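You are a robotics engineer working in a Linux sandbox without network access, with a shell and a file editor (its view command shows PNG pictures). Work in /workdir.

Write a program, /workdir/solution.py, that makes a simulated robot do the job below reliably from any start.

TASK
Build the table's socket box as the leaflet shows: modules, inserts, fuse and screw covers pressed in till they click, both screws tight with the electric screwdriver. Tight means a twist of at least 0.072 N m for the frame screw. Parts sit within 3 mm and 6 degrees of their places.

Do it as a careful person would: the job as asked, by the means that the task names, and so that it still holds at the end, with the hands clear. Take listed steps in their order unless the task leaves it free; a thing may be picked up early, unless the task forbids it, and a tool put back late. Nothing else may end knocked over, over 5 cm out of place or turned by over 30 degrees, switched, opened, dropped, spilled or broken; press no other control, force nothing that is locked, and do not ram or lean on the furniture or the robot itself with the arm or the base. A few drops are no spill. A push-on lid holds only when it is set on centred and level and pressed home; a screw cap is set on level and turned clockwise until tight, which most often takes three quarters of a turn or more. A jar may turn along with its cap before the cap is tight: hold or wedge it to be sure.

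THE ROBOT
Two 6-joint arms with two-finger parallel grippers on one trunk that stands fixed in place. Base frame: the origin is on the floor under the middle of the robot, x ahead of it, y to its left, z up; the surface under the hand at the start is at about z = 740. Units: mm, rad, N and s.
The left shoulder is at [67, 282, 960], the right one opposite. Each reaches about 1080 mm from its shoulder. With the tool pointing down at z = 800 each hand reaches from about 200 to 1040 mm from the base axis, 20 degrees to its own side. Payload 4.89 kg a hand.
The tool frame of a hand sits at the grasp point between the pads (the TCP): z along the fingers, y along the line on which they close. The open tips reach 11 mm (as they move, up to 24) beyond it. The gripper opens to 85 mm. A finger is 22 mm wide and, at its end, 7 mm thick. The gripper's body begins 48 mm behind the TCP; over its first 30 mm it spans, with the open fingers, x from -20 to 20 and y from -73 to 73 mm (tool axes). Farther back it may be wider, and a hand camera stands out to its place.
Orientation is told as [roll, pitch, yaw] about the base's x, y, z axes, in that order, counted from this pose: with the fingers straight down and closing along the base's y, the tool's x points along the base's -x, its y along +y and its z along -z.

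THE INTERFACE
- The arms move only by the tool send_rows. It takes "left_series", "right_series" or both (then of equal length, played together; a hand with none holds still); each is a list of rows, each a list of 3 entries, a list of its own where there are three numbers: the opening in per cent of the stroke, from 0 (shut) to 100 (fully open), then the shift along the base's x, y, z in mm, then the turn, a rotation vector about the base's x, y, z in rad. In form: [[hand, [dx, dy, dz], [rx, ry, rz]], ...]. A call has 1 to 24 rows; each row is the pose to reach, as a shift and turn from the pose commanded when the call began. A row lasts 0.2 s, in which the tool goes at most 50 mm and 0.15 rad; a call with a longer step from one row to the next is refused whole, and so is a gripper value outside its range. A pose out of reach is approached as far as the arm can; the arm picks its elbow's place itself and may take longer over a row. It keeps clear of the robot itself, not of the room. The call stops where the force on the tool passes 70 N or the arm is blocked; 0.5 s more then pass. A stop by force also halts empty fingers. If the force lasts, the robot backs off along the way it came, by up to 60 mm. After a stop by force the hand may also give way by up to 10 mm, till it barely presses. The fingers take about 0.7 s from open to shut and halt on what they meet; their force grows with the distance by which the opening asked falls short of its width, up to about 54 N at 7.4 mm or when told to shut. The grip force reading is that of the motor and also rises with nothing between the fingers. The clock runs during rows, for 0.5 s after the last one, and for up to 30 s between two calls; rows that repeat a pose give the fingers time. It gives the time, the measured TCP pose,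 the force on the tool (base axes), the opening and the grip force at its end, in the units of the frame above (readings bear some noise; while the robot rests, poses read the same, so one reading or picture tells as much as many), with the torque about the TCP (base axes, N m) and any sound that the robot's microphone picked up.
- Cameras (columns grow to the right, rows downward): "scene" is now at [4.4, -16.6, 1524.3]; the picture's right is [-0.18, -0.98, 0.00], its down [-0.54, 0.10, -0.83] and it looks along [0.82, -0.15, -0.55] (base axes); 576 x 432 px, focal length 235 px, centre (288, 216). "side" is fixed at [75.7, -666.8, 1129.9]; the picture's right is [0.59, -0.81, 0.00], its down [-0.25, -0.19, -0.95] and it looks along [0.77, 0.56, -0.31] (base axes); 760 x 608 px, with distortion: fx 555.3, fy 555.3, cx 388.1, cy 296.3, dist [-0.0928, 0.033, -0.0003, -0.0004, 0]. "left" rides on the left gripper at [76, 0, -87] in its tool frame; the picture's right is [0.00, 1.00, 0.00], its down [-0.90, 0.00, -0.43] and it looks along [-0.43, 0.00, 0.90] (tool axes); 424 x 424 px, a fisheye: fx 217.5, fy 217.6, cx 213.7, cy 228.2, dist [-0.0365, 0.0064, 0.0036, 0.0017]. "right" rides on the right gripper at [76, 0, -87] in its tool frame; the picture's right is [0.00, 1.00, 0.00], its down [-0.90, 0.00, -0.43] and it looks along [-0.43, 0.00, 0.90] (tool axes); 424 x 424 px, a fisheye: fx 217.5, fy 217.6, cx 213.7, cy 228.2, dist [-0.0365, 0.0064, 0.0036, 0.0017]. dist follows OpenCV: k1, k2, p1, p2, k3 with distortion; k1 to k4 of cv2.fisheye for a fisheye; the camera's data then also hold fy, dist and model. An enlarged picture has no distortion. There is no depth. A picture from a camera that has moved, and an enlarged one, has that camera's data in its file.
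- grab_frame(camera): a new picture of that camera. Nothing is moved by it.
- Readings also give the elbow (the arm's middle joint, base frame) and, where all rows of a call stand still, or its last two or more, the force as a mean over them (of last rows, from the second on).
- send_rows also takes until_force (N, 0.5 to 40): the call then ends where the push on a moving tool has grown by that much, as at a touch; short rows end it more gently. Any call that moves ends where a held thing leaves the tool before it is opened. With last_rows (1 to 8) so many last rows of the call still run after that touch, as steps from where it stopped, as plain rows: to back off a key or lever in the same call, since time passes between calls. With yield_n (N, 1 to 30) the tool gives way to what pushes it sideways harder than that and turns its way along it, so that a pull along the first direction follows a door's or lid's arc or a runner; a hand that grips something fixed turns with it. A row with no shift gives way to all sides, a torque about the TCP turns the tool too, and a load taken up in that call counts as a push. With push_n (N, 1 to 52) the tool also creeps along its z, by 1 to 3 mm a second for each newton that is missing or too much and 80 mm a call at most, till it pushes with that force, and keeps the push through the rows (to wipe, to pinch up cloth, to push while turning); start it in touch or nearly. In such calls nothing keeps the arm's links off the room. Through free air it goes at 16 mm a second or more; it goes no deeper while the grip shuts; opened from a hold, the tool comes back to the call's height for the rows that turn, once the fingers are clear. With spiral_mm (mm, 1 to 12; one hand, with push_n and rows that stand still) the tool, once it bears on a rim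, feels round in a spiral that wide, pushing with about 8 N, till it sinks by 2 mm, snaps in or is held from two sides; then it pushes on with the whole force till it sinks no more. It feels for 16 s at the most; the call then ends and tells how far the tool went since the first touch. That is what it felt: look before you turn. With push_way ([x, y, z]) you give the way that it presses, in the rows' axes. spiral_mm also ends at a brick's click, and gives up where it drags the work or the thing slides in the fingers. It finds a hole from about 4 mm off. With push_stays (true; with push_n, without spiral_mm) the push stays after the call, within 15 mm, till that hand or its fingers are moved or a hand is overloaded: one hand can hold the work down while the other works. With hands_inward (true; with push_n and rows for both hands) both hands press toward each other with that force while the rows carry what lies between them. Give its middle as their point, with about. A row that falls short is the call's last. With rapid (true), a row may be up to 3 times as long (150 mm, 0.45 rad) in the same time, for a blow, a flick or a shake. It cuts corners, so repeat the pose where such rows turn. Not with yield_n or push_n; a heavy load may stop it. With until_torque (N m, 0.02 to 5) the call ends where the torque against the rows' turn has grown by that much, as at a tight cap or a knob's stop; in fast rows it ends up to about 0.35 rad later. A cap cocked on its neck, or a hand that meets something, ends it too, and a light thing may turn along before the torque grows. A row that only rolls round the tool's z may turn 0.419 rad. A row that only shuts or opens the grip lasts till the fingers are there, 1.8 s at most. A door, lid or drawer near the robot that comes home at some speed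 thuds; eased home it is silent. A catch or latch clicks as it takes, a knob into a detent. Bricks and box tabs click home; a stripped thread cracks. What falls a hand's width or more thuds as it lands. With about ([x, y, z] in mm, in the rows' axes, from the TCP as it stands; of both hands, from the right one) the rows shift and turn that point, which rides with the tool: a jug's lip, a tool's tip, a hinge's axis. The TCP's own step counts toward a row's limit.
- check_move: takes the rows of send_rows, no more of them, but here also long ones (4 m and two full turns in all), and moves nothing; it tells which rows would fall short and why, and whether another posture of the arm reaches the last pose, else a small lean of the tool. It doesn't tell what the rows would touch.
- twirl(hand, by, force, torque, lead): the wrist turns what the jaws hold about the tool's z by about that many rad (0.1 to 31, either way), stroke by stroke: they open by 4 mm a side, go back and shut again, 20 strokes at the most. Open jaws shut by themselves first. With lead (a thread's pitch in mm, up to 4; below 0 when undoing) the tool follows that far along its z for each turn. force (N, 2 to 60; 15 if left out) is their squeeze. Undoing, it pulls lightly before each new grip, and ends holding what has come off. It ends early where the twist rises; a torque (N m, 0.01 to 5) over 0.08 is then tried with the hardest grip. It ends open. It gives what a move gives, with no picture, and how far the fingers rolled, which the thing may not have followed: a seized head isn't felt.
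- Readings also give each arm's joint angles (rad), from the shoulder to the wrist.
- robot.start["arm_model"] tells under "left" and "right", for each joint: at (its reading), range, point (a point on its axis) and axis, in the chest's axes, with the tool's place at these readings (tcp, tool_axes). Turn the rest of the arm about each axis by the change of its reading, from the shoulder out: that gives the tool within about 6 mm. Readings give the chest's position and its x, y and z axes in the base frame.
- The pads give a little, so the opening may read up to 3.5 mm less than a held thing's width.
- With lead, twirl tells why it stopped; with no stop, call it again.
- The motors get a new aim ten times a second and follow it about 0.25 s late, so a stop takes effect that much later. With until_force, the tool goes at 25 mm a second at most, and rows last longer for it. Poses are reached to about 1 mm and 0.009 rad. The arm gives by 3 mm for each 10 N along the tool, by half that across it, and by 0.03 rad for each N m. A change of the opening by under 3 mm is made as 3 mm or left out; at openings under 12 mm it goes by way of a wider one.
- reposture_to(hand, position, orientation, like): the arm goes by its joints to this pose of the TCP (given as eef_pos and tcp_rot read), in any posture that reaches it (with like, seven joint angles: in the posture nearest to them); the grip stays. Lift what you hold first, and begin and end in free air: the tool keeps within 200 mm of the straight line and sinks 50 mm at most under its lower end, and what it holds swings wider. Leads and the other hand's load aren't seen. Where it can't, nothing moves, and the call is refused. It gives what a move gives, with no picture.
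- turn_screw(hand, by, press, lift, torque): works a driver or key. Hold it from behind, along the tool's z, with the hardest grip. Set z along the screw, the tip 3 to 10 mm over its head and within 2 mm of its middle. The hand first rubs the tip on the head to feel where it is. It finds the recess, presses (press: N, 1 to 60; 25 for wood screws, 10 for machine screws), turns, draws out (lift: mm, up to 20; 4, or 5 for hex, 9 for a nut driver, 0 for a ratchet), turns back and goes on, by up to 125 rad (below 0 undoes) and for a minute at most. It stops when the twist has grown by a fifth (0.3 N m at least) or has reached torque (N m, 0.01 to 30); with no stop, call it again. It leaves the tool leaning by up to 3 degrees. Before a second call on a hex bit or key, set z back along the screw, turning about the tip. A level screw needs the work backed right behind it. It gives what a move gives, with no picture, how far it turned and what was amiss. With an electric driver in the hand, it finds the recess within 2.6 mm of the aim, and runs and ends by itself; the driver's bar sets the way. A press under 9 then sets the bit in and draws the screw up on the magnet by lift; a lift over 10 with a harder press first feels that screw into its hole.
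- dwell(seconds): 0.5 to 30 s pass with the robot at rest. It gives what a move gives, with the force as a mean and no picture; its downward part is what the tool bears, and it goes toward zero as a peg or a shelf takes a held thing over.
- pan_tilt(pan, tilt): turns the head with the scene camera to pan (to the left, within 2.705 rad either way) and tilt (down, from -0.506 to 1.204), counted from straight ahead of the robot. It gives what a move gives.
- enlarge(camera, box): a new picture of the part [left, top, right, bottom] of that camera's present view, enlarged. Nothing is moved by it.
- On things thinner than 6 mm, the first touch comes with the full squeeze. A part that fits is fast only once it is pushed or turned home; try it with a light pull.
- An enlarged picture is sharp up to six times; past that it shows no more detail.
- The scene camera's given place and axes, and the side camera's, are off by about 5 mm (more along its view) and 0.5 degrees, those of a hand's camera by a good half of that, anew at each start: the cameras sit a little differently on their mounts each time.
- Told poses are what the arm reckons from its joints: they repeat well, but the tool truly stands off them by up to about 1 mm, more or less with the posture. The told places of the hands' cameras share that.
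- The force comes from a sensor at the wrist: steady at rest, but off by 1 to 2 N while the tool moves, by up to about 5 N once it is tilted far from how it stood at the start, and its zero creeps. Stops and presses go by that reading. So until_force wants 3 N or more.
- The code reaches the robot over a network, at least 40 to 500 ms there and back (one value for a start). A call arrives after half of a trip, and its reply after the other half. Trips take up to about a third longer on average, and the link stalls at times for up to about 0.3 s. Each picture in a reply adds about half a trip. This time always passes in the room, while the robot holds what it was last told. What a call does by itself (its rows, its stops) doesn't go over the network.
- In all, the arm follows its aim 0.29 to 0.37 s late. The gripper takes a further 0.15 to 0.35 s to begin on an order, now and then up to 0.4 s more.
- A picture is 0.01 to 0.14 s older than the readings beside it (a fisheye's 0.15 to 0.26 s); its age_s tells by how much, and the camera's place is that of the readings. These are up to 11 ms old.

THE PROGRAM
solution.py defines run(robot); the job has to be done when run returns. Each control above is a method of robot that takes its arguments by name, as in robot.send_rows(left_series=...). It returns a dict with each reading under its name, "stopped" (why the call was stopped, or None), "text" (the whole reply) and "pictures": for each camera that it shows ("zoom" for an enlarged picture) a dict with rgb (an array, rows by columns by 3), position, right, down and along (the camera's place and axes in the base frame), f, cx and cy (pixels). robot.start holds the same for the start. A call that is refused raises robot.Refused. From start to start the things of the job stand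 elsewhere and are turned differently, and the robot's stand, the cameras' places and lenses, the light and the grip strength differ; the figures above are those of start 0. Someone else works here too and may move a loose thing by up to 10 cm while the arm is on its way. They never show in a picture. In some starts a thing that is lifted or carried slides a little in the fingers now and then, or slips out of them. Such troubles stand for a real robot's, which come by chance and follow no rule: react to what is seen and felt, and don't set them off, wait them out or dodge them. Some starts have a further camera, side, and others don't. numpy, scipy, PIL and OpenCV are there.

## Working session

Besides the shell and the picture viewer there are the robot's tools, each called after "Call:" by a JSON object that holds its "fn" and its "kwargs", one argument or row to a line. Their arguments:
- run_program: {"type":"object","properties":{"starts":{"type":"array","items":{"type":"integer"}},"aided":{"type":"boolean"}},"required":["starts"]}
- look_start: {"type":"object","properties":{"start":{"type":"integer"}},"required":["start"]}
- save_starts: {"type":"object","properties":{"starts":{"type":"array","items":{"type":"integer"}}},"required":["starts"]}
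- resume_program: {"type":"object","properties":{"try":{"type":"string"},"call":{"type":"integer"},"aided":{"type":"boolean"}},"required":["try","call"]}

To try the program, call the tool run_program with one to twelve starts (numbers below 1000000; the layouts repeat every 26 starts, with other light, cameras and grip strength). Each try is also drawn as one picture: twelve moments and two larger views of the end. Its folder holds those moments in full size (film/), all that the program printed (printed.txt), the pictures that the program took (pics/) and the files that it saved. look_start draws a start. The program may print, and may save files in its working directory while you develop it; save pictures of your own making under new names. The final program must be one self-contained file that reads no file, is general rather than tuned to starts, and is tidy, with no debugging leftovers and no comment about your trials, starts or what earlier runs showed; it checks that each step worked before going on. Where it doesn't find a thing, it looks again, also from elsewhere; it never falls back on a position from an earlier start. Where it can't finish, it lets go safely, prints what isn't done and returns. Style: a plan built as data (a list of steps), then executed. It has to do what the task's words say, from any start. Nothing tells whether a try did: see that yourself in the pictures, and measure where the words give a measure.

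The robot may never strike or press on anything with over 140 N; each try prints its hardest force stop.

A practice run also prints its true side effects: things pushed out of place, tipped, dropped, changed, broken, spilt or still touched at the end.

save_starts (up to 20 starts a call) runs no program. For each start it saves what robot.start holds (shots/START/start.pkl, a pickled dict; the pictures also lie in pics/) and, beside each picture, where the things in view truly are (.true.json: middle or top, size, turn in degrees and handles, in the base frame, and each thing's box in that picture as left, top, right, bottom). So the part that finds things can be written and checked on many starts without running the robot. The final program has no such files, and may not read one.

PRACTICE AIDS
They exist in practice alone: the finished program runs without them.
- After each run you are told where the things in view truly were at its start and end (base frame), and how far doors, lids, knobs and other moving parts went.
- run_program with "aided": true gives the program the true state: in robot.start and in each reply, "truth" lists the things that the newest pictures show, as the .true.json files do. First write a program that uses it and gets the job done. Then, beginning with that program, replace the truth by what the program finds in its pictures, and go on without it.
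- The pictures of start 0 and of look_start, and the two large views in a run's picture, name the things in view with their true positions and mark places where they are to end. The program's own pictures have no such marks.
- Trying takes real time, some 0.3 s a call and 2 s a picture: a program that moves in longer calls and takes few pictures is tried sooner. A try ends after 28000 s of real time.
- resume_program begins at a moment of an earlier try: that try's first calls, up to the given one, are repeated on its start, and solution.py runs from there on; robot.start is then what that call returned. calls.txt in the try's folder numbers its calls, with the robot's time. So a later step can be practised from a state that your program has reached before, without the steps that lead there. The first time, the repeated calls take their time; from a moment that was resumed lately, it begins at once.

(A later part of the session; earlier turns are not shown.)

```bash
mkdir -p /workdir/src; cd /workdir; cat > src/10_geometry.py <<'EOF'
import math
from dataclasses import dataclass, field
from functools import lru_cache

import cv2
import numpy as np
from scipy.optimize import least_squares
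from scipy.spatial.transform import Rotation

cv2.setNumThreads(1)

# ----------------------------------------------------------------------------
# Geometry: poses are 4 x 4 matrices in the base frame, in mm and rad
# ----------------------------------------------------------------------------

X, Y, Z = np.eye(3)
TABLE = 740.0


class Trouble(Exception):
    """A step did not go as planned; the caller may look again and retry."""


def unit(v):
    v = np.asarray(v, float)
    return v / np.maximum(np.linalg.norm(v, axis=-1, keepdims=True), 1e-12)


def turn(vector):
    return Rotation.from_rotvec(np.asarray(vector, float)).as_matrix()


def turn_vector(matrix):
    return Rotation.from_matrix(matrix).as_rotvec()


def pose(position=(0, 0, 0), axes=None):
    position = np.asarray(position, float)
    axes = np.eye(3) if axes is None else np.asarray(axes, float)
    out = np.zeros(np.broadcast_shapes(position.shape[:-1], axes.shape[:-2]) + (4, 4))
    out[..., :3, :3], out[..., :3, 3], out[..., 3, 3] = axes, position, 1
    return out


def inverse(t):
    back = np.swapaxes(t[..., :3, :3], -1, -2)
    return pose(-(back @ t[..., :3, 3:])[..., 0], back)


def apply(t, points):
    return np.asarray(points, float) @ np.swapaxes(t[..., :3, :3], -1, -2) + t[..., None, :3, 3]


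def point_of(t, point):
    return t[..., :3, :3] @ np.asarray(point, float) + t[..., :3, 3]


def shifted(t, shift):
    return pose(t[..., :3, 3] + shift, t[..., :3, :3])


def twisted(t, twist, pivot):
    """The pose t, turned about the pivot and shifted; twist = (shift, turn)."""
    spin = turn(twist[3:])
    return pose(spin @ (t[:3, 3] - pivot) + pivot + twist[:3], spin @ t[:3, :3])


def gap(a, b):
    """Distance and angle between two poses."""
    return (np.linalg.norm(a[:3, 3] - b[:3, 3]),
            np.linalg.norm(turn_vector(a[:3, :3] @ b[:3, :3].T)))


def heading(angle):
    return np.stack([np.cos(angle), np.sin(angle), np.zeros_like(angle)], -1)


def tool_axes(closing, pointing):
    """Tool axes from the fingers' closing line and the way they point."""
    closing, pointing = np.broadcast_arrays(unit(closing), unit(pointing))
    return np.stack([np.cross(closing, pointing), closing, pointing], -1)


DOWN = tool_axes(Y, -Z)
EOF
cat > src/20_robot.py <<'EOF'


# ----------------------------------------------------------------------------
# The robot: kinematics, body, motion and cameras
# ----------------------------------------------------------------------------

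SIDES = {"right": 1.0, "left": -1.0}
ARM_BASE = np.array([60.0, -420.0, 960.0])      # of the right arm; the left is its mirror image
UPPER_ARM, FOREARM, SIDE_STEP, WRIST_LINK, TOOL_LENGTH = 425.0, 392.0, 134.0, 100.0, 242.0
MAX_STRETCH, MAX_ROLL = 808.0, 2.95
STROKE, PAD_HALF = 85.0, 11.0
CAMERA_MOUNT = pose([76.0, 0, -86.4], np.stack([Y, [-0.9028, 0, -0.43], [-0.43, 0, 0.9028]], 1))


def tip_length(opening):
    """How far the finger tips reach beyond the TCP at this opening."""
    return math.sqrt(57.15 ** 2 - (opening / 2 - 5.5) ** 2) - 32.3


class Posture:
    """The arm's posture for one or many tool poses, elbow up and wrist ahead."""

    def __init__(self, side, tools):
        flip = np.array([1, SIDES[side], 1])
        pointing, back = tools[..., :3, 2] * flip, tools[..., :3, 0] * flip
        wrist = tools[..., :3, 3] * flip - TOOL_LENGTH * pointing - ARM_BASE
        radius = np.maximum(np.hypot(wrist[..., 0], wrist[..., 1]), SIDE_STEP + 1)
        swing = np.arctan2(wrist[..., 1], wrist[..., 0]) - np.arcsin(SIDE_STEP / radius)
        ahead, inward = heading(swing), heading(swing + math.pi / 2)
        link = unit(np.cross(pointing, inward))
        knuckle = wrist - WRIST_LINK * link
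        out, up = (knuckle * ahead).sum(-1), knuckle[..., 2]
        self.stretch = np.hypot(out, up)
        cosine = (UPPER_ARM ** 2 + self.stretch ** 2 - FOREARM ** 2) / (2 * UPPER_ARM * self.stretch)
        lift = np.arctan2(up, out) + np.arccos(np.clip(cosine, -1, 1))
        elbow = UPPER_ARM * (np.cos(lift)[..., None] * ahead + np.sin(lift)[..., None] * Z)
        self.roll = np.arctan2(-(back * np.cross(pointing, link)).sum(-1), -(back * link).sum(-1))
        pitch = np.arctan2(link[..., 2], (link * ahead).sum(-1))
        self.ok = ((self.stretch < MAX_STRETCH) & (out > 180) & (np.abs(self.roll) < MAX_ROLL)
                   & (np.abs((pointing * inward).sum(-1)) < 0.9) & (pitch > -1.1) & (pitch < 1.5))
        forearm_end = knuckle - SIDE_STEP * inward
        joints = [wrist, wrist - 30 * pointing, wrist - 50 * link, knuckle + 25 * inward,
                  knuckle - 20 * inward, knuckle - 75 * inward]
        joints += [forearm_end + (elbow - forearm_end) * k for k in (0, 0.12, 0.24, 0.36, 0.5)]
        self.centres = (np.stack(joints, -2) + ARM_BASE) * flip
        self.radii = np.array([45, 45, 45, 50, 50, 50, 52, 50, 50, 50, 50.0])


def rolled_tools(side, positions, pointings, rolls):
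    """Tool poses from their places, the way they point and the last joint's angle."""
    pointings = unit(pointings)
    tools = pose(positions, tool_axes(np.cross(pointings, X + 0.3 * Z), pointings))
    extra = (rolls - Posture(side, tools).roll) * SIDES[side]
    return tools @ pose(axes=turn(extra[..., None] * Z))


@lru_cache(None)
def hand_balls(opening):
    """The gripper as balls (x, y, z, radius) in the tool frame; the first 28 are the pads."""
    half, tip, balls = opening / 2, tip_length(opening), []
    for sign in (-1, 1):
        for y in (half + 1.5, half + 5.5):
            balls += [(x, sign * y, tip - 1.5, 1.5) for x in (-9.9, 0, 9.9)]
            balls += [(x, sign * y, tip - z, 1.5) for x in (-9.9, 9.9) for z in (10, 20)]
    for sign in (-1, 1):
        balls += [(x, sign * (half + 8), tip - z, 5) for x in (-5, 5) for z in (11, 21, 31)]
        for x in (-8, 8):
            balls += [(x, sign * (half + 6), tip - 43, 9), (x, sign * (half + 22), tip - 47, 9),
                      (x, sign * (half * 0.7 + 35), tip - 68, 10),
                      (x, sign * (half * 0.3 + 54), -62 - half * 0.5, 10)]
    balls += [(0, 0, -72, 24), (0, -24, -80, 22), (0, 24, -80, 22), (-42, 0, -98, 21)]
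    balls += [(0, 0, z, 42) for z in (-128, -160, -195)]
    balls += [(82, 0, -98, 23), (52, 0, -113, 12)]
    return np.array(balls, float)


@dataclass
class Picture:
    """An undistorted picture; `place` is the camera's pose (x right, y down, z along)."""
    rgb: np.ndarray
    place: np.ndarray
    f: float
    centre: np.ndarray
    tool: np.ndarray = None         # the pose and opening of the hand that took it
    opening: float = STROKE
    cache: dict = field(default_factory=dict)

    @property
    def eye(self):
        return self.place[:3, 3]

    def project(self, points):
        local = (np.asarray(points, float) - self.eye) @ self.place[:3, :3]
        return self.f * local[..., :2] / np.maximum(local[..., 2:], 1.0) + self.centre

    def on_level(self, pixels, z):
        """Where the rays of these pixels meet the height z."""
        flat = (np.asarray(pixels, float) - self.centre) / self.f
        rays = np.concatenate([flat, np.ones(flat.shape[:-1] + (1,))], -1) @ self.place[:3, :3].T
        return self.eye + rays * (z - self.eye[2]) / np.minimum(rays[..., 2:], -1e-3)

    def inside(self, pixels, border=3):
        size = np.array(self.rgb.shape[1::-1])
        return ((pixels >= border) & (pixels < size - 1 - border)).all(-1)

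    def scale(self, point):
        """Pixels to the millimetre at this point."""
        return self.f / max((point - self.eye) @ self.place[:3, 2], 1.0)


def camera_place(data):
    axes = np.stack([data["right"], data["down"], data["along"]], 1)
    return pose(data["position"], Rotation.from_matrix(axes).as_matrix())


class Arm:
    """One arm, with its gripper and its camera."""

    def __init__(self, robot, side):
        self.robot, self.side = robot, side
        self.lens = robot.start["pictures"][side]
        self.camera_fix = np.eye(4)         # from the told to the true place of the camera
        self.asked_opening = STROKE
        self.sounds = []
        self._read(robot.start)
        self.aim = self.tool

    def _read(self, reply):
        get = lambda name: reply[f"{self.side}_{name}"]
        self.tool = pose(get("eef_pos"), Rotation.from_euler("xyz", get("tcp_rot")).as_matrix() @ DOWN)
        self.force = np.array(get("wrist_force"))
        self.opening = get("grip_width")
        self.stopped, self.text = reply["stopped"], reply["text"]
        self.sounds += [line for line in self.text.split("\n") if line.startswith("heard")]

    def call(self, control, **arguments):
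        self._read(getattr(self.robot, control)(**arguments))

    def send(self, tools, **options):
        """Plays these tool poses as rows; False if the call was stopped."""
        for first in range(0, len(tools), 20):
            part = tools[first:first + 20]
            rows = [[round(100 * self.asked_opening / STROKE, 2),
                     (t[:3, 3] - self.aim[:3, 3]).round(3).tolist(),
                     turn_vector(t[:3, :3] @ self.aim[:3, :3].T).round(5).tolist()] for t in part]
            self.call("send_rows", **{f"{self.side}_series": rows}, **options)
            distance, angle = gap(part[-1], self.tool)
            lost = self.stopped or "push_n" in options or distance > 3 or angle > 0.03
            self.aim = self.tool if lost else part[-1]
            if self.stopped:
                return False
        return True

    def line(self, goal, step=30.0, **options):
        """Moves straight to the goal, by rows of at most `step` mm."""
        distance, angle = gap(goal, self.aim)
        count = max(1, math.ceil(distance / step), math.ceil(angle / 0.12))
        twist = np.concatenate([goal[:3, 3] - self.aim[:3, 3],
                                turn_vector(goal[:3, :3] @ self.aim[:3, :3].T)])
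        tools = [twisted(self.aim, twist * (k + 1) / count, self.aim[:3, 3]) for k in range(count)]
        return self.send(tools + [goal], **options)

    def settle(self, goal, size=1.0):
        """Comes to rest exactly at a nearby goal: a dying wobble frees the joints' friction."""
        outward = unit((goal[:3, 3] - ARM_BASE * [1, SIDES[self.side], 1]) * [1, 1, 0])
        wobble = size * np.concatenate([2.5 * np.cross(Z, outward) - 1.5 * outward + 1.5 * Z,
                                        0.012 * goal[:3, 2] + 0.006 * goal[:3, 0]])
        swings = (1, -0.8, 0.6, -0.45, 0.3, -0.2, 0.1, 0, 0, 0)
        for _ in range(3):
            self.send([twisted(goal, wobble * k, goal[:3, 3]) for k in swings])
            distance, angle = gap(goal, self.tool)
            if self.stopped or (distance < 0.35 and angle < 0.004):
                break
            self.aim = self.tool

    def grip(self, opening):
        """Opens or shuts the fingers, and gives the width that they come to."""
        self.asked_opening = float(np.clip(opening, 0, STROKE))
        self.send([self.aim])
        return self.opening

    def camera(self, tool=None):
        return (self.tool if tool is None else tool) @ CAMERA_MOUNT @ self.camera_fix

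    def photo(self, point, radius):
        """An enlarged picture of the ball with this radius round the point."""
        local = point_of(inverse(self.camera()), point)
        angle = math.atan2(math.hypot(*local[:2]), local[2])
        spot = self.lens["f"] * angle * (1 - 0.035 * angle ** 2) * unit(local[:2])
        half = np.clip(self.lens["f"] * math.atan(radius / np.linalg.norm(local)), 36, 130)
        size = np.array(self.lens["rgb"].shape[1::-1])
        spot = np.clip(spot + [self.lens["cx"], self.lens["cy"]], half, size - half)
        box = [int(v) for v in (*(spot - half), *(spot + half))]
        data = self.robot.enlarge(camera=self.side, box=box)["pictures"]["zoom"]
        told = camera_place(data)
        return Picture(np.asarray(data["rgb"]), told @ self.camera_fix, data["f"],
                       np.array([data["cx"], data["cy"]]) - 0.5, self.tool, self.opening)
EOF
cat > dev/t4.py <<'EOF'
import pickle
exec(open('src/10_geometry.py').read()+open('src/20_robot.py').read())
for s in range(0,20,2):
    d=pickle.load(open(f'shots/{s}/start.pkl','rb'))
    for h in ('left','right'):
        T=pose(d[h+'_eef_pos'],Rotation.from_euler('xyz',d[h+'_tcp_rot']).as_matrix()@DOWN)
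        C=inverse(T)@camera_place(d['pictures'][h]); p=Posture(h,T); L=d['pictures'][h]
        q=d[h+'_joint angles']
        print(s,h,C[:3,3].round(1),C[:3,2].round(4),L['f'],L['cx'],L['cy'],'roll',p.roll.round(3),q[6],'str',p.stretch.round(1),round(math.sqrt(425**2+392**2+2*425*392*math.cos(q[3])),1))
T=pose([929.7,30.5,1079.1],Rotation.from_euler('xyz',[0.005,-1.199,-0.007]).as_matrix()@DOWN);p=Posture('left',T);print(p.roll,p.stretch,math.sqrt(425**2+392**2+2*425*392*math.cos(1.028)),p.ok)
print(abs(rolled_tools('left',T[:3,3],T[:3,2],p.roll)-T).max())
EOF
python3 dev/t4.py
```

```text
0 left [ 76.9   2.2 -86.6] [-0.4306 -0.0014  0.9025] 217.5 213.7 228.2 roll -0.05 -0.051 str 532.3 532.4
0 right [ 76.   -0.2 -86.3] [-4.301e-01 -5.000e-04  9.028e-01] 217.5 213.7 228.2 roll -0.093 -0.094 str 559.3 559.4
2 left [ 78.4  -0.4 -86.4] [-4.303e-01  3.000e-04  9.027e-01] 217.5 213.7 228.2 roll -0.049 -0.049 str 596.7 597.1
2 right [ 76.    0.3 -86.6] [-0.4308 -0.      0.9025] 217.5 213.7 228.2 roll -0.083 -0.082 str 594.2 594.6
4 left [ 74.9   1.2 -86.7] [-4.302e-01 -6.000e-04  9.027e-01] 217.5 213.7 228.2 roll -0.016 -0.017 str 616.8 617.0
4 right [ 76.1  -0.5 -86.5] [-4.303e-01  2.000e-04  9.027e-01] 217.5 213.7 228.2 roll -0.012 -0.012 str 613.4 613.8
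6 left [ 75.7   1.4 -86.9] [-4.303e-01 -5.000e-04  9.027e-01] 217.5 213.7 228.2 roll 0.06 0.059 str 467.7 468.3
6 right [ 76.2  -0.2 -86.7] [-4.302e-01 -4.000e-04  9.027e-01] 217.5 213.7 228.2 roll -0.025 -0.026 str 551.7 551.9
8 left [ 74.7   0.9 -86.6] [-4.297e-01 -4.000e-04  9.030e-01] 217.5 213.7 228.2 roll -0.004 -0.003 str 614.4 614.1
8 right [ 76.5  -0.4 -86.5] [-4.296e-01 -1.000e-04  9.030e-01] 217.5 213.7 228.2 roll 0.116 0.115 str 605.0 605.1
10 left [ 74.7   0.2 -86.5] [-4.288e-01  6.000e-04  9.034e-01] 217.5 213.7 228.2 roll 0.047 0.047 str 611.1 611.4
10 right [ 76.5  -0.3 -86.6] [-4.297e-01  5.000e-04  9.030e-01] 217.5 213.7 228.2 roll 0.106 0.106 str 491.3 491.1
12 left [ 77.   -2.1 -86.6] [-0.4309  0.0015  0.9024] 217.5 213.7 228.2 roll -0.064 -0.065 str 523.1 523.1
12 right [ 76.5   0.4 -86.6] [-0.43    0.0012  0.9028] 217.5 213.7 228.2 roll 0.11 0.11 str 571.0 571.2
14 left [ 74.7   0.3 -86.8] [-4.314e-01  2.000e-04  9.022e-01] 217.5 213.7 228.2 roll 0.254 0.255 str 529.9 529.6
14 right [ 76.8  -0.8 -86.4] [-4.312e-01  2.000e-04  9.022e-01] 217.5 213.7 228.2 roll -0.027 -0.028 str 626.2 625.8
16 left [ 76.2  -1.7 -86.7] [-0.4301 -0.      0.9028] 217.5 213.7 228.2 roll 0.269 0.269 str 541.5 541.3
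16 right [ 76.6   0.3 -86.5] [-4.298e-01  1.000e-04  9.029e-01] 217.5 213.7 228.2 roll 0.01 0.01 str 513.7 513.6
18 left [ 77.2   1.8 -86.6] [-0.4333 -0.001   0.9012] 217.5 213.7 228.2 roll -0.035 -0.035 str 564.0 563.8
18 right [ 76.   -0.1 -86.7] [-4.326e-01 -7.000e-04  9.016e-01] 217.5 213.7 228.2 roll 0.062 0.061 str 521.5 521.8
0.13506692321839373 711.4289591697142 711.6161884993561 True
3.43908929112402e-16
```

```bash
cd /workdir; ls; ls dev src runs; cat src/10_geometry.py; cat src/20_robot.py
```

```text
dev
pics
runs
shots
solution.py
src
start0
dev:
base0.py
e1.py
e2.py
e3.py
e4.py
e5.py
e6.py
e7.py
geo.py
lay.py
mont.py
t1.py
t2.py
t3.py
t4.py

runs:
002_start1
003_start0
004_start0
005_start0
006_start2
007_start1
007_start10
007_start14
007_start17
007_start2
007_start3
007_start4
007_start8
008_start2
009_start2
010_start2
011_start2

src:
10_geometry.py
20_robot.py
import math
from dataclasses import dataclass, field
from functools import lru_cache

import cv2
import numpy as np
from scipy.optimize import least_squares
from scipy.spatial.transform import Rotation

cv2.setNumThreads(1)

# ----------------------------------------------------------------------------
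# Geometry: poses are 4 x 4 matrices in the base frame, in mm and rad
# ----------------------------------------------------------------------------

X, Y, Z = np.eye(3)
TABLE = 740.0


class Trouble(Exception):
    """A step did not go as planned; the caller may look again and retry."""


def unit(v):
    v = np.asarray(v, float)
    return v / np.maximum(np.linalg.norm(v, axis=-1, keepdims=True), 1e-12)


def turn(vector):
    return Rotation.from_rotvec(np.asarray(vector, float)).as_matrix()


def turn_vector(matrix):
    return Rotation.from_matrix(matrix).as_rotvec()


def pose(position=(0, 0, 0), axes=None):
    position = np.asarray(position, float)
    axes = np.eye(3) if axes is None else np.asarray(axes, float)
    out = np.zeros(np.broadcast_shapes(position.shape[:-1], axes.shape[:-2]) + (4, 4))
    out[..., :3, :3], out[..., :3, 3], out[..., 3, 3] = axes, position, 1
    return out


def inverse(t):
    back = np.swapaxes(t[..., :3, :3], -1, -2)
    return pose(-(back @ t[..., :3, 3:])[..., 0], back)


def apply(t, points):
    return np.asarray(points, float) @ np.swapaxes(t[..., :3, :3], -1, -2) + t[..., None, :3, 3]


def point_of(t, point):
    return t[..., :3, :3] @ np.asarray(point, float) + t[..., :3, 3]


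def shifted(t, shift):
    return pose(t[..., :3, 3] + shift, t[..., :3, :3])


def twisted(t, twist, pivot):
    """The pose t, turned about the pivot and shifted; twist = (shift, turn)."""
    spin = turn(twist[3:])
    return pose(spin @ (t[:3, 3] - pivot) + pivot + twist[:3], spin @ t[:3, :3])


def gap(a, b):
    """Distance and angle between two poses."""
    return (np.linalg.norm(a[:3, 3] - b[:3, 3]),
            np.linalg.norm(turn_vector(a[:3, :3] @ b[:3, :3].T)))


def heading(angle):
    return np.stack([np.cos(angle), np.sin(angle), np.zeros_like(angle)], -1)


def tool_axes(closing, pointing):
    """Tool axes from the fingers' closing line and the way they point."""
    closing, pointing = np.broadcast_arrays(unit(closing), unit(pointing))
    return np.stack([np.cross(closing, pointing), closing, pointing], -1)


DOWN = tool_axes(Y, -Z)


# ----------------------------------------------------------------------------
# The robot: kinematics, body, motion and cameras
# ----------------------------------------------------------------------------

SIDES = {"right": 1.0, "left": -1.0}
ARM_BASE = np.array([60.0, -420.0, 960.0])      # of the right arm; the left is its mirror image
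UPPER_ARM, FOREARM, SIDE_STEP, WRIST_LINK, TOOL_LENGTH = 425.0, 392.0, 134.0, 100.0, 242.0
MAX_STRETCH, MAX_ROLL = 808.0, 2.95
STROKE, PAD_HALF = 85.0, 11.0
CAMERA_MOUNT = pose([76.0, 0, -86.4], np.stack([Y, [-0.9028, 0, -0.43], [-0.43, 0, 0.9028]], 1))


def tip_length(opening):
    """How far the finger tips reach beyond the TCP at this opening."""
    return math.sqrt(57.15 ** 2 - (opening / 2 - 5.5) ** 2) - 32.3


class Posture:
    """The arm's posture for one or many tool poses, elbow up and wrist ahead."""

    def __init__(self, side, tools):
        flip = np.array([1, SIDES[side], 1])
        pointing, back = tools[..., :3, 2] * flip, tools[..., :3, 0] * flip
        wrist = tools[..., :3, 3] * flip - TOOL_LENGTH * pointing - ARM_BASE
        radius = np.maximum(np.hypot(wrist[..., 0], wrist[..., 1]), SIDE_STEP + 1)
        swing = np.arctan2(wrist[..., 1], wrist[..., 0]) - np.arcsin(SIDE_STEP / radius)
        ahead, inward = heading(swing), heading(swing + math.pi / 2)
        link = unit(np.cross(pointing, inward))
        knuckle = wrist - WRIST_LINK * link
        out, up = (knuckle * ahead).sum(-1), knuckle[..., 2]
        self.stretch = np.hypot(out, up)
        cosine = (UPPER_ARM ** 2 + self.stretch ** 2 - FOREARM ** 2) / (2 * UPPER_ARM * self.stretch)
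        lift = np.arctan2(up, out) + np.arccos(np.clip(cosine, -1, 1))
        elbow = UPPER_ARM * (np.cos(lift)[..., None] * ahead + np.sin(lift)[..., None] * Z)
        self.roll = np.arctan2(-(back * np.cross(pointing, link)).sum(-1), -(back * link).sum(-1))
        pitch = np.arctan2(link[..., 2], (link * ahead).sum(-1))
        self.ok = ((self.stretch < MAX_STRETCH) & (out > 180) & (np.abs(self.roll) < MAX_ROLL)
                   & (np.abs((pointing * inward).sum(-1)) < 0.9) & (pitch > -1.1) & (pitch < 1.5))
        forearm_end = knuckle - SIDE_STEP * inward
        joints = [wrist, wrist - 30 * pointing, wrist - 50 * link, knuckle + 25 * inward,
                  knuckle - 20 * inward, knuckle - 75 * inward]
        joints += [forearm_end + (elbow - forearm_end) * k for k in (0, 0.12, 0.24, 0.36, 0.5)]
        self.centres = (np.stack(joints, -2) + ARM_BASE) * flip
        self.radii = np.array([45, 45, 45, 50, 50, 50, 52, 50, 50, 50, 50.0])


def rolled_tools(side, positions, pointings, rolls):
    """Tool poses from their places, the way they point and the last joint's angle."""
    pointings = unit(pointings)
    tools = pose(positions, tool_axes(np.cross(pointings, X + 0.3 * Z), pointings))
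    extra = (rolls - Posture(side, tools).roll) * SIDES[side]
    return tools @ pose(axes=turn(extra[..., None] * Z))


@lru_cache(None)
def hand_balls(opening):
    """The gripper as balls (x, y, z, radius) in the tool frame; the first 28 are the pads."""
    half, tip, balls = opening / 2, tip_length(opening), []
    for sign in (-1, 1):
        for y in (half + 1.5, half + 5.5):
            balls += [(x, sign * y, tip - 1.5, 1.5) for x in (-9.9, 0, 9.9)]
            balls += [(x, sign * y, tip - z, 1.5) for x in (-9.9, 9.9) for z in (10, 20)]
    for sign in (-1, 1):
        balls += [(x, sign * (half + 8), tip - z, 5) for x in (-5, 5) for z in (11, 21, 31)]
        for x in (-8, 8):
            balls += [(x, sign * (half + 6), tip - 43, 9), (x, sign * (half + 22), tip - 47, 9),
                      (x, sign * (half * 0.7 + 35), tip - 68, 10),
                      (x, sign * (half * 0.3 + 54), -62 - half * 0.5, 10)]
    balls += [(0, 0, -72, 24), (0, -24, -80, 22), (0, 24, -80, 22), (-42, 0, -98, 21)]
    balls += [(0, 0, z, 42) for z in (-128, -160, -195)]
    balls += [(82, 0, -98, 23), (52, 0, -113, 12)]
    return np.array(balls, float)


@dataclass
class Picture:
    """An undistorted picture; `place` is the camera's pose (x right, y down, z along)."""
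    rgb: np.ndarray
    place: np.ndarray
    f: float
    centre: np.ndarray
    tool: np.ndarray = None         # the pose and opening of the hand that took it
    opening: float = STROKE
    cache: dict = field(default_factory=dict)

    @property
    def eye(self):
        return self.place[:3, 3]

    def project(self, points):
        local = (np.asarray(points, float) - self.eye) @ self.place[:3, :3]
        return self.f * local[..., :2] / np.maximum(local[..., 2:], 1.0) + self.centre

    def on_level(self, pixels, z):
        """Where the rays of these pixels meet the height z."""
        flat = (np.asarray(pixels, float) - self.centre) / self.f
        rays = np.concatenate([flat, np.ones(flat.shape[:-1] + (1,))], -1) @ self.place[:3, :3].T
        return self.eye + rays * (z - self.eye[2]) / np.minimum(rays[..., 2:], -1e-3)

    def inside(self, pixels, border=3):
        size = np.array(self.rgb.shape[1::-1])
        return ((pixels >= border) & (pixels < size - 1 - border)).all(-1)

    def scale(self, point):
        """Pixels to the millimetre at this point."""
        return self.f / max((point - self.eye) @ self.place[:3, 2], 1.0)


def camera_place(data):
    axes = np.stack([data["right"], data["down"], data["along"]], 1)
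    return pose(data["position"], Rotation.from_matrix(axes).as_matrix())


class Arm:
    """One arm, with its gripper and its camera."""

    def __init__(self, robot, side):
        self.robot, self.side = robot, side
        self.lens = robot.start["pictures"][side]
        self.camera_fix = np.eye(4)         # from the told to the true place of the camera
        self.asked_opening = STROKE
        self.sounds = []
        self._read(robot.start)
        self.aim = self.tool

    def _read(self, reply):
        get = lambda name: reply[f"{self.side}_{name}"]
        self.tool = pose(get("eef_pos"), Rotation.from_euler("xyz", get("tcp_rot")).as_matrix() @ DOWN)
        self.force = np.array(get("wrist_force"))
        self.opening = get("grip_width")
        self.stopped, self.text = reply["stopped"], reply["text"]
        self.sounds += [line for line in self.text.split("\n") if line.startswith("heard")]

    def call(self, control, **arguments):
        self._read(getattr(self.robot, control)(**arguments))

    def send(self, tools, **options):
        """Plays these tool poses as rows; False if the call was stopped."""
        for first in range(0, len(tools), 20):
            part = tools[first:first + 20]
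            rows = [[round(100 * self.asked_opening / STROKE, 2),
                     (t[:3, 3] - self.aim[:3, 3]).round(3).tolist(),
                     turn_vector(t[:3, :3] @ self.aim[:3, :3].T).round(5).tolist()] for t in part]
            self.call("send_rows", **{f"{self.side}_series": rows}, **options)
            distance, angle = gap(part[-1], self.tool)
            lost = self.stopped or "push_n" in options or distance > 3 or angle > 0.03
            self.aim = self.tool if lost else part[-1]
            if self.stopped:
                return False
        return True

    def line(self, goal, step=30.0, **options):
        """Moves straight to the goal, by rows of at most `step` mm."""
        distance, angle = gap(goal, self.aim)
        count = max(1, math.ceil(distance / step), math.ceil(angle / 0.12))
        twist = np.concatenate([goal[:3, 3] - self.aim[:3, 3],
                                turn_vector(goal[:3, :3] @ self.aim[:3, :3].T)])
        tools = [twisted(self.aim, twist * (k + 1) / count, self.aim[:3, 3]) for k in range(count)]
        return self.send(tools + [goal], **options)

    def settle(self, goal, size=1.0):
        """Comes to rest exactly at a nearby goal: a dying wobble frees the joints' friction."""
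        outward = unit((goal[:3, 3] - ARM_BASE * [1, SIDES[self.side], 1]) * [1, 1, 0])
        wobble = size * np.concatenate([2.5 * np.cross(Z, outward) - 1.5 * outward + 1.5 * Z,
                                        0.012 * goal[:3, 2] + 0.006 * goal[:3, 0]])
        swings = (1, -0.8, 0.6, -0.45, 0.3, -0.2, 0.1, 0, 0, 0)
        for _ in range(3):
            self.send([twisted(goal, wobble * k, goal[:3, 3]) for k in swings])
            distance, angle = gap(goal, self.tool)
            if self.stopped or (distance < 0.35 and angle < 0.004):
                break
            self.aim = self.tool

    def grip(self, opening):
        """Opens or shuts the fingers, and gives the width that they come to."""
        self.asked_opening = float(np.clip(opening, 0, STROKE))
        self.send([self.aim])
        return self.opening

    def camera(self, tool=None):
        return (self.tool if tool is None else tool) @ CAMERA_MOUNT @ self.camera_fix

    def photo(self, point, radius):
        """An enlarged picture of the ball with this radius round the point."""
        local = point_of(inverse(self.camera()), point)
        angle = math.atan2(math.hypot(*local[:2]), local[2])
        spot = self.lens["f"] * angle * (1 - 0.035 * angle ** 2) * unit(local[:2])
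        half = np.clip(self.lens["f"] * math.atan(radius / np.linalg.norm(local)), 36, 130)
        size = np.array(self.lens["rgb"].shape[1::-1])
        spot = np.clip(spot + [self.lens["cx"], self.lens["cy"]], half, size - half)
        box = [int(v) for v in (*(spot - half), *(spot + half))]
        data = self.robot.enlarge(camera=self.side, box=box)["pictures"]["zoom"]
        told = camera_place(data)
        return Picture(np.asarray(data["rgb"]), told @ self.camera_fix, data["f"],
                       np.array([data["cx"], data["cy"]]) - 0.5, self.tool, self.opening)
```

```bash
cd /workdir; cat dev/base0.py; cat dev/geo.py; cat dev/mont.py; cat dev/lay.py; ls shots/0 shots/0/pics start0 start0/pics
```

```text
import numpy as np, cv2, math
from scipy.spatial.transform import Rotation as Rot
R0 = np.diag([-1.0, 1.0, -1.0])
def rv(v): return Rot.from_rotvec(np.asarray(v, float)).as_matrix()
def rz(a): return rv([0,0,a])
def ry(a): return rv([0,a,0])
def rx(a): return rv([a,0,0])
class Bot:
    def __init__(s, robot):
        s.r = robot; s.last = robot.start; s.grip = {'left':100,'right':100}
    def note(s, rep):
        if 'left_eef_pos' in rep: s.last = rep
        return rep
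    def pos(s,h): return np.array(s.last[h+'_eef_pos'],float)
    def rot(s,h): return Rot.from_euler('xyz', s.last[h+'_tcp_rot']).as_matrix() @ R0
    def move(s,h,p,R=None,grip=None,step=45,**kw):
        if grip is not None: s.grip[h]=grip
        if R is None: R=s.rot(h)
        while True:
            d=np.asarray(p,float)-s.pos(h); w=Rot.from_matrix(R@s.rot(h).T).as_rotvec()
            n=max(1,math.ceil(np.linalg.norm(d)/step),math.ceil(np.linalg.norm(w)/0.14))
            m=min(n,23)
            rows=[[s.grip[h],(d*(i+1)/n).tolist(),(w*(i+1)/n).tolist()] for i in range(m)]
            rows.append(rows[-1])
            rep=s.note(s.r.send_rows(**{h+'_series':rows},**kw))
            if rep['stopped'] or m==n: return rep
def project(cam,P):
    P=np.atleast_2d(np.asarray(P,float))-cam['position']
    x,y,z=P@cam['right'],P@cam['down'],P@cam['along']
    fy=cam.get('fy',cam['f'])
    if cam.get('model')=='fisheye':
        r=np.hypot(x,y)+1e-9; t=np.arctan2(r,z); k=cam['dist']
        td=t*(1+k[0]*t**2+k[1]*t**4+k[2]*t**6+k[3]*t**8)
        return np.stack([cam['f']*td*x/r+cam['cx'],fy*td*y/r+cam['cy']],1)
    return np.stack([cam['f']*x/z+cam['cx'],fy*y/z+cam['cy']],1)
CAMP=np.array([76,0,-87.]); CAMA=np.array([-0.43,0,0.9028])
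def zoom_at(b,h,P,half):
    R=b.rot(h); cam=dict(b.r.start['pictures'][h]); cam['position']=b.pos(h)+R@CAMP
    cam['right']=R@np.array([0,1,0.]); cam['down']=R@np.array([-0.9028,0,-0.43]); cam['along']=R@CAMA
    u,v=project(cam,P)[0]
    u=min(max(u,half),424-half);v=min(max(v,half),424-half)
    rep=b.r.enlarge(camera=h,box=[int(u-half),int(v-half),int(u+half),int(v+half)])
    return rep['pictures']['zoom']

def look(b,h,P,yaw,pitch,dist,half):
    R=rz(yaw)@ry(pitch)@R0
    a=R@np.array([-0.30,0,0.954])
    cam=np.array(P)-a*dist
    tcp=cam-R@CAMP
    r=b.move(h,tcp,R)
    if r['stopped']: print(r['text'])
    return zoom_at(b,h,P,half)
def tip(w): return -32.3+math.sqrt(57.15**2-(w/2-5.5)**2)
def show(b,h,r,tag=''):
    extra=[l for l in r['text'].split('\n') if not l.startswith(('left','right','chest','head','clock'))]
    print(tag,r['clock'],r[h+'_eef_pos'],r[h+'_tcp_rot'],'F',r[h+'_wrist_force'],'w',r[h+'_grip_width'],r[h+'_finger_force'],extra,flush=True)
def still(b,h,n=1,grip=None,**kw):
    if grip is not None: b.grip[h]=grip
    return b.note(b.r.send_rows(**{h+'_series':[[b.grip[h],[0,0,0],[0,0,0]]]*n},**kw))
def wrap(a,per=2*math.pi): return (a+per/2)%per-per/2
def truth(b,names):
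    r=b.r.grab_frame(camera='side')
    for t in r.get('truth',[]):
        if t['name'].split()[0] in names: print('   T',t['name'],t['centre'],t['yaw'],t['tilt'],t['foot_top_z'])
import json,numpy as np,cv2
def cam(f):
    c=json.load(open(f[:-4]+'.json'))
    for k in ('position','right','down','along'): c[k]=np.array(c[k])
    c['rgb']=cv2.imread(f)[:,:,::-1].copy()
    return c
def ray(c,u,v): return c['along']+c['right']*(u-c['cx'])/c['f']+c['down']*(v-c['cy'])/c['f']
def hit(c,u,v,z):
    d=ray(c,u,v); return c['position']+d*(z-c['position'][2])/d[2]
def tri(obs):
    A=np.zeros((3,3));b=np.zeros(3)
    for c,u,v in obs:
        d=ray(c,u,v);d=d/np.linalg.norm(d);M=np.eye(3)-np.outer(d,d);A+=M;b+=M@c['position']
    return np.linalg.solve(A,b)
def ortho(c,z,x0,y0,half,s,yaw=0):
    # top view, up = +x, left = +y
    n=int(2*half*s); g=(np.arange(n)-n/2+0.5)/s
    a,b=np.meshgrid(-g,-g,indexing='ij')
    X=x0+a*np.cos(yaw)-b*np.sin(yaw);Y=y0+a*np.sin(yaw)+b*np.cos(yaw)
    P=np.stack([X,Y,np.full_like(X,z)],-1)-c['position']
    zz=P@c['along']
    return cv2.remap(c['rgb'],(c['f']*(P@c['right'])/zz+c['cx']).astype('f4'),(c['f']*(P@c['down'])/zz+c['cy']).astype('f4'),cv2.INTER_LINEAR)
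import sys,cv2,numpy as np
# usage: mont.py out cols [--rot] [--size N] files...
a=sys.argv[1:]; out=a.pop(0); cols=int(a.pop(0)); rot=False; size=None
while a[0].startswith('--'):
    o=a.pop(0)
    if o=='--rot': rot=True
    if o=='--size': size=int(a.pop(0))
ims=[]
for f in a:
    im=cv2.imread(f)
    if rot: im=im[::-1,::-1].copy()
    if size: im=cv2.resize(im,(size,int(size*im.shape[0]/im.shape[1])),interpolation=cv2.INTER_AREA if size<im.shape[1] else cv2.INTER_CUBIC)
    cv2.putText(im,'/'.join(f.split('/')[-3::2])[:-4],(3,12),0,0.4,(0,255,255),1)
    ims.append(im)
H=max(i.shape[0] for i in ims);W=max(i.shape[1] for i in ims)
rows=(len(ims)+cols-1)//cols
M=np.zeros((rows*H,cols*W,3),np.uint8)
for k,im in enumerate(ims): M[k//cols*H:k//cols*H+im.shape[0],k%cols*W:k%cols*W+im.shape[1]]=im
cv2.imwrite(out,M)
import pickle,json,glob,numpy as np
for s in range(20):
    T={}
    for f in glob.glob(f'shots/{s}/pics/*.true.json'):
        for t in json.load(open(f))['things']:
            T[(t['name'],tuple(t['centre']))]=t
    d=pickle.load(open(f'shots/{s}/start.pkl','rb'))
    print('start',s,list(d['pictures']),d['left_eef_pos'],d['right_eef_pos'],d['chest position'],d['head pan, tilt'], d['chest axes'][0])
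    print('   ',' | '.join(f"{t['name'].split()[0]} {t['centre'][0]:.0f},{t['centre'][1]:.0f},{t['foot_top_z'][0]:.0f} y{t['yaw']:.0f}"+(f" t{t['tilt']}" if t['tilt'] else '') for t in T.values()))
shots/0:
pics
start.pkl

shots/0/pics:
000_left.json
000_left.png
000_left.true.json
000_right.json
000_right.png
000_right.true.json
000_scene.json
000_scene.png
000_scene.true.json
000_side.json
000_side.png
000_side.true.json

start0:
pics

start0/pics:
000_left.json
000_left.png
000_right.json
000_right.png
000_scene.json
000_scene.png
000_side.json
000_side.png
```

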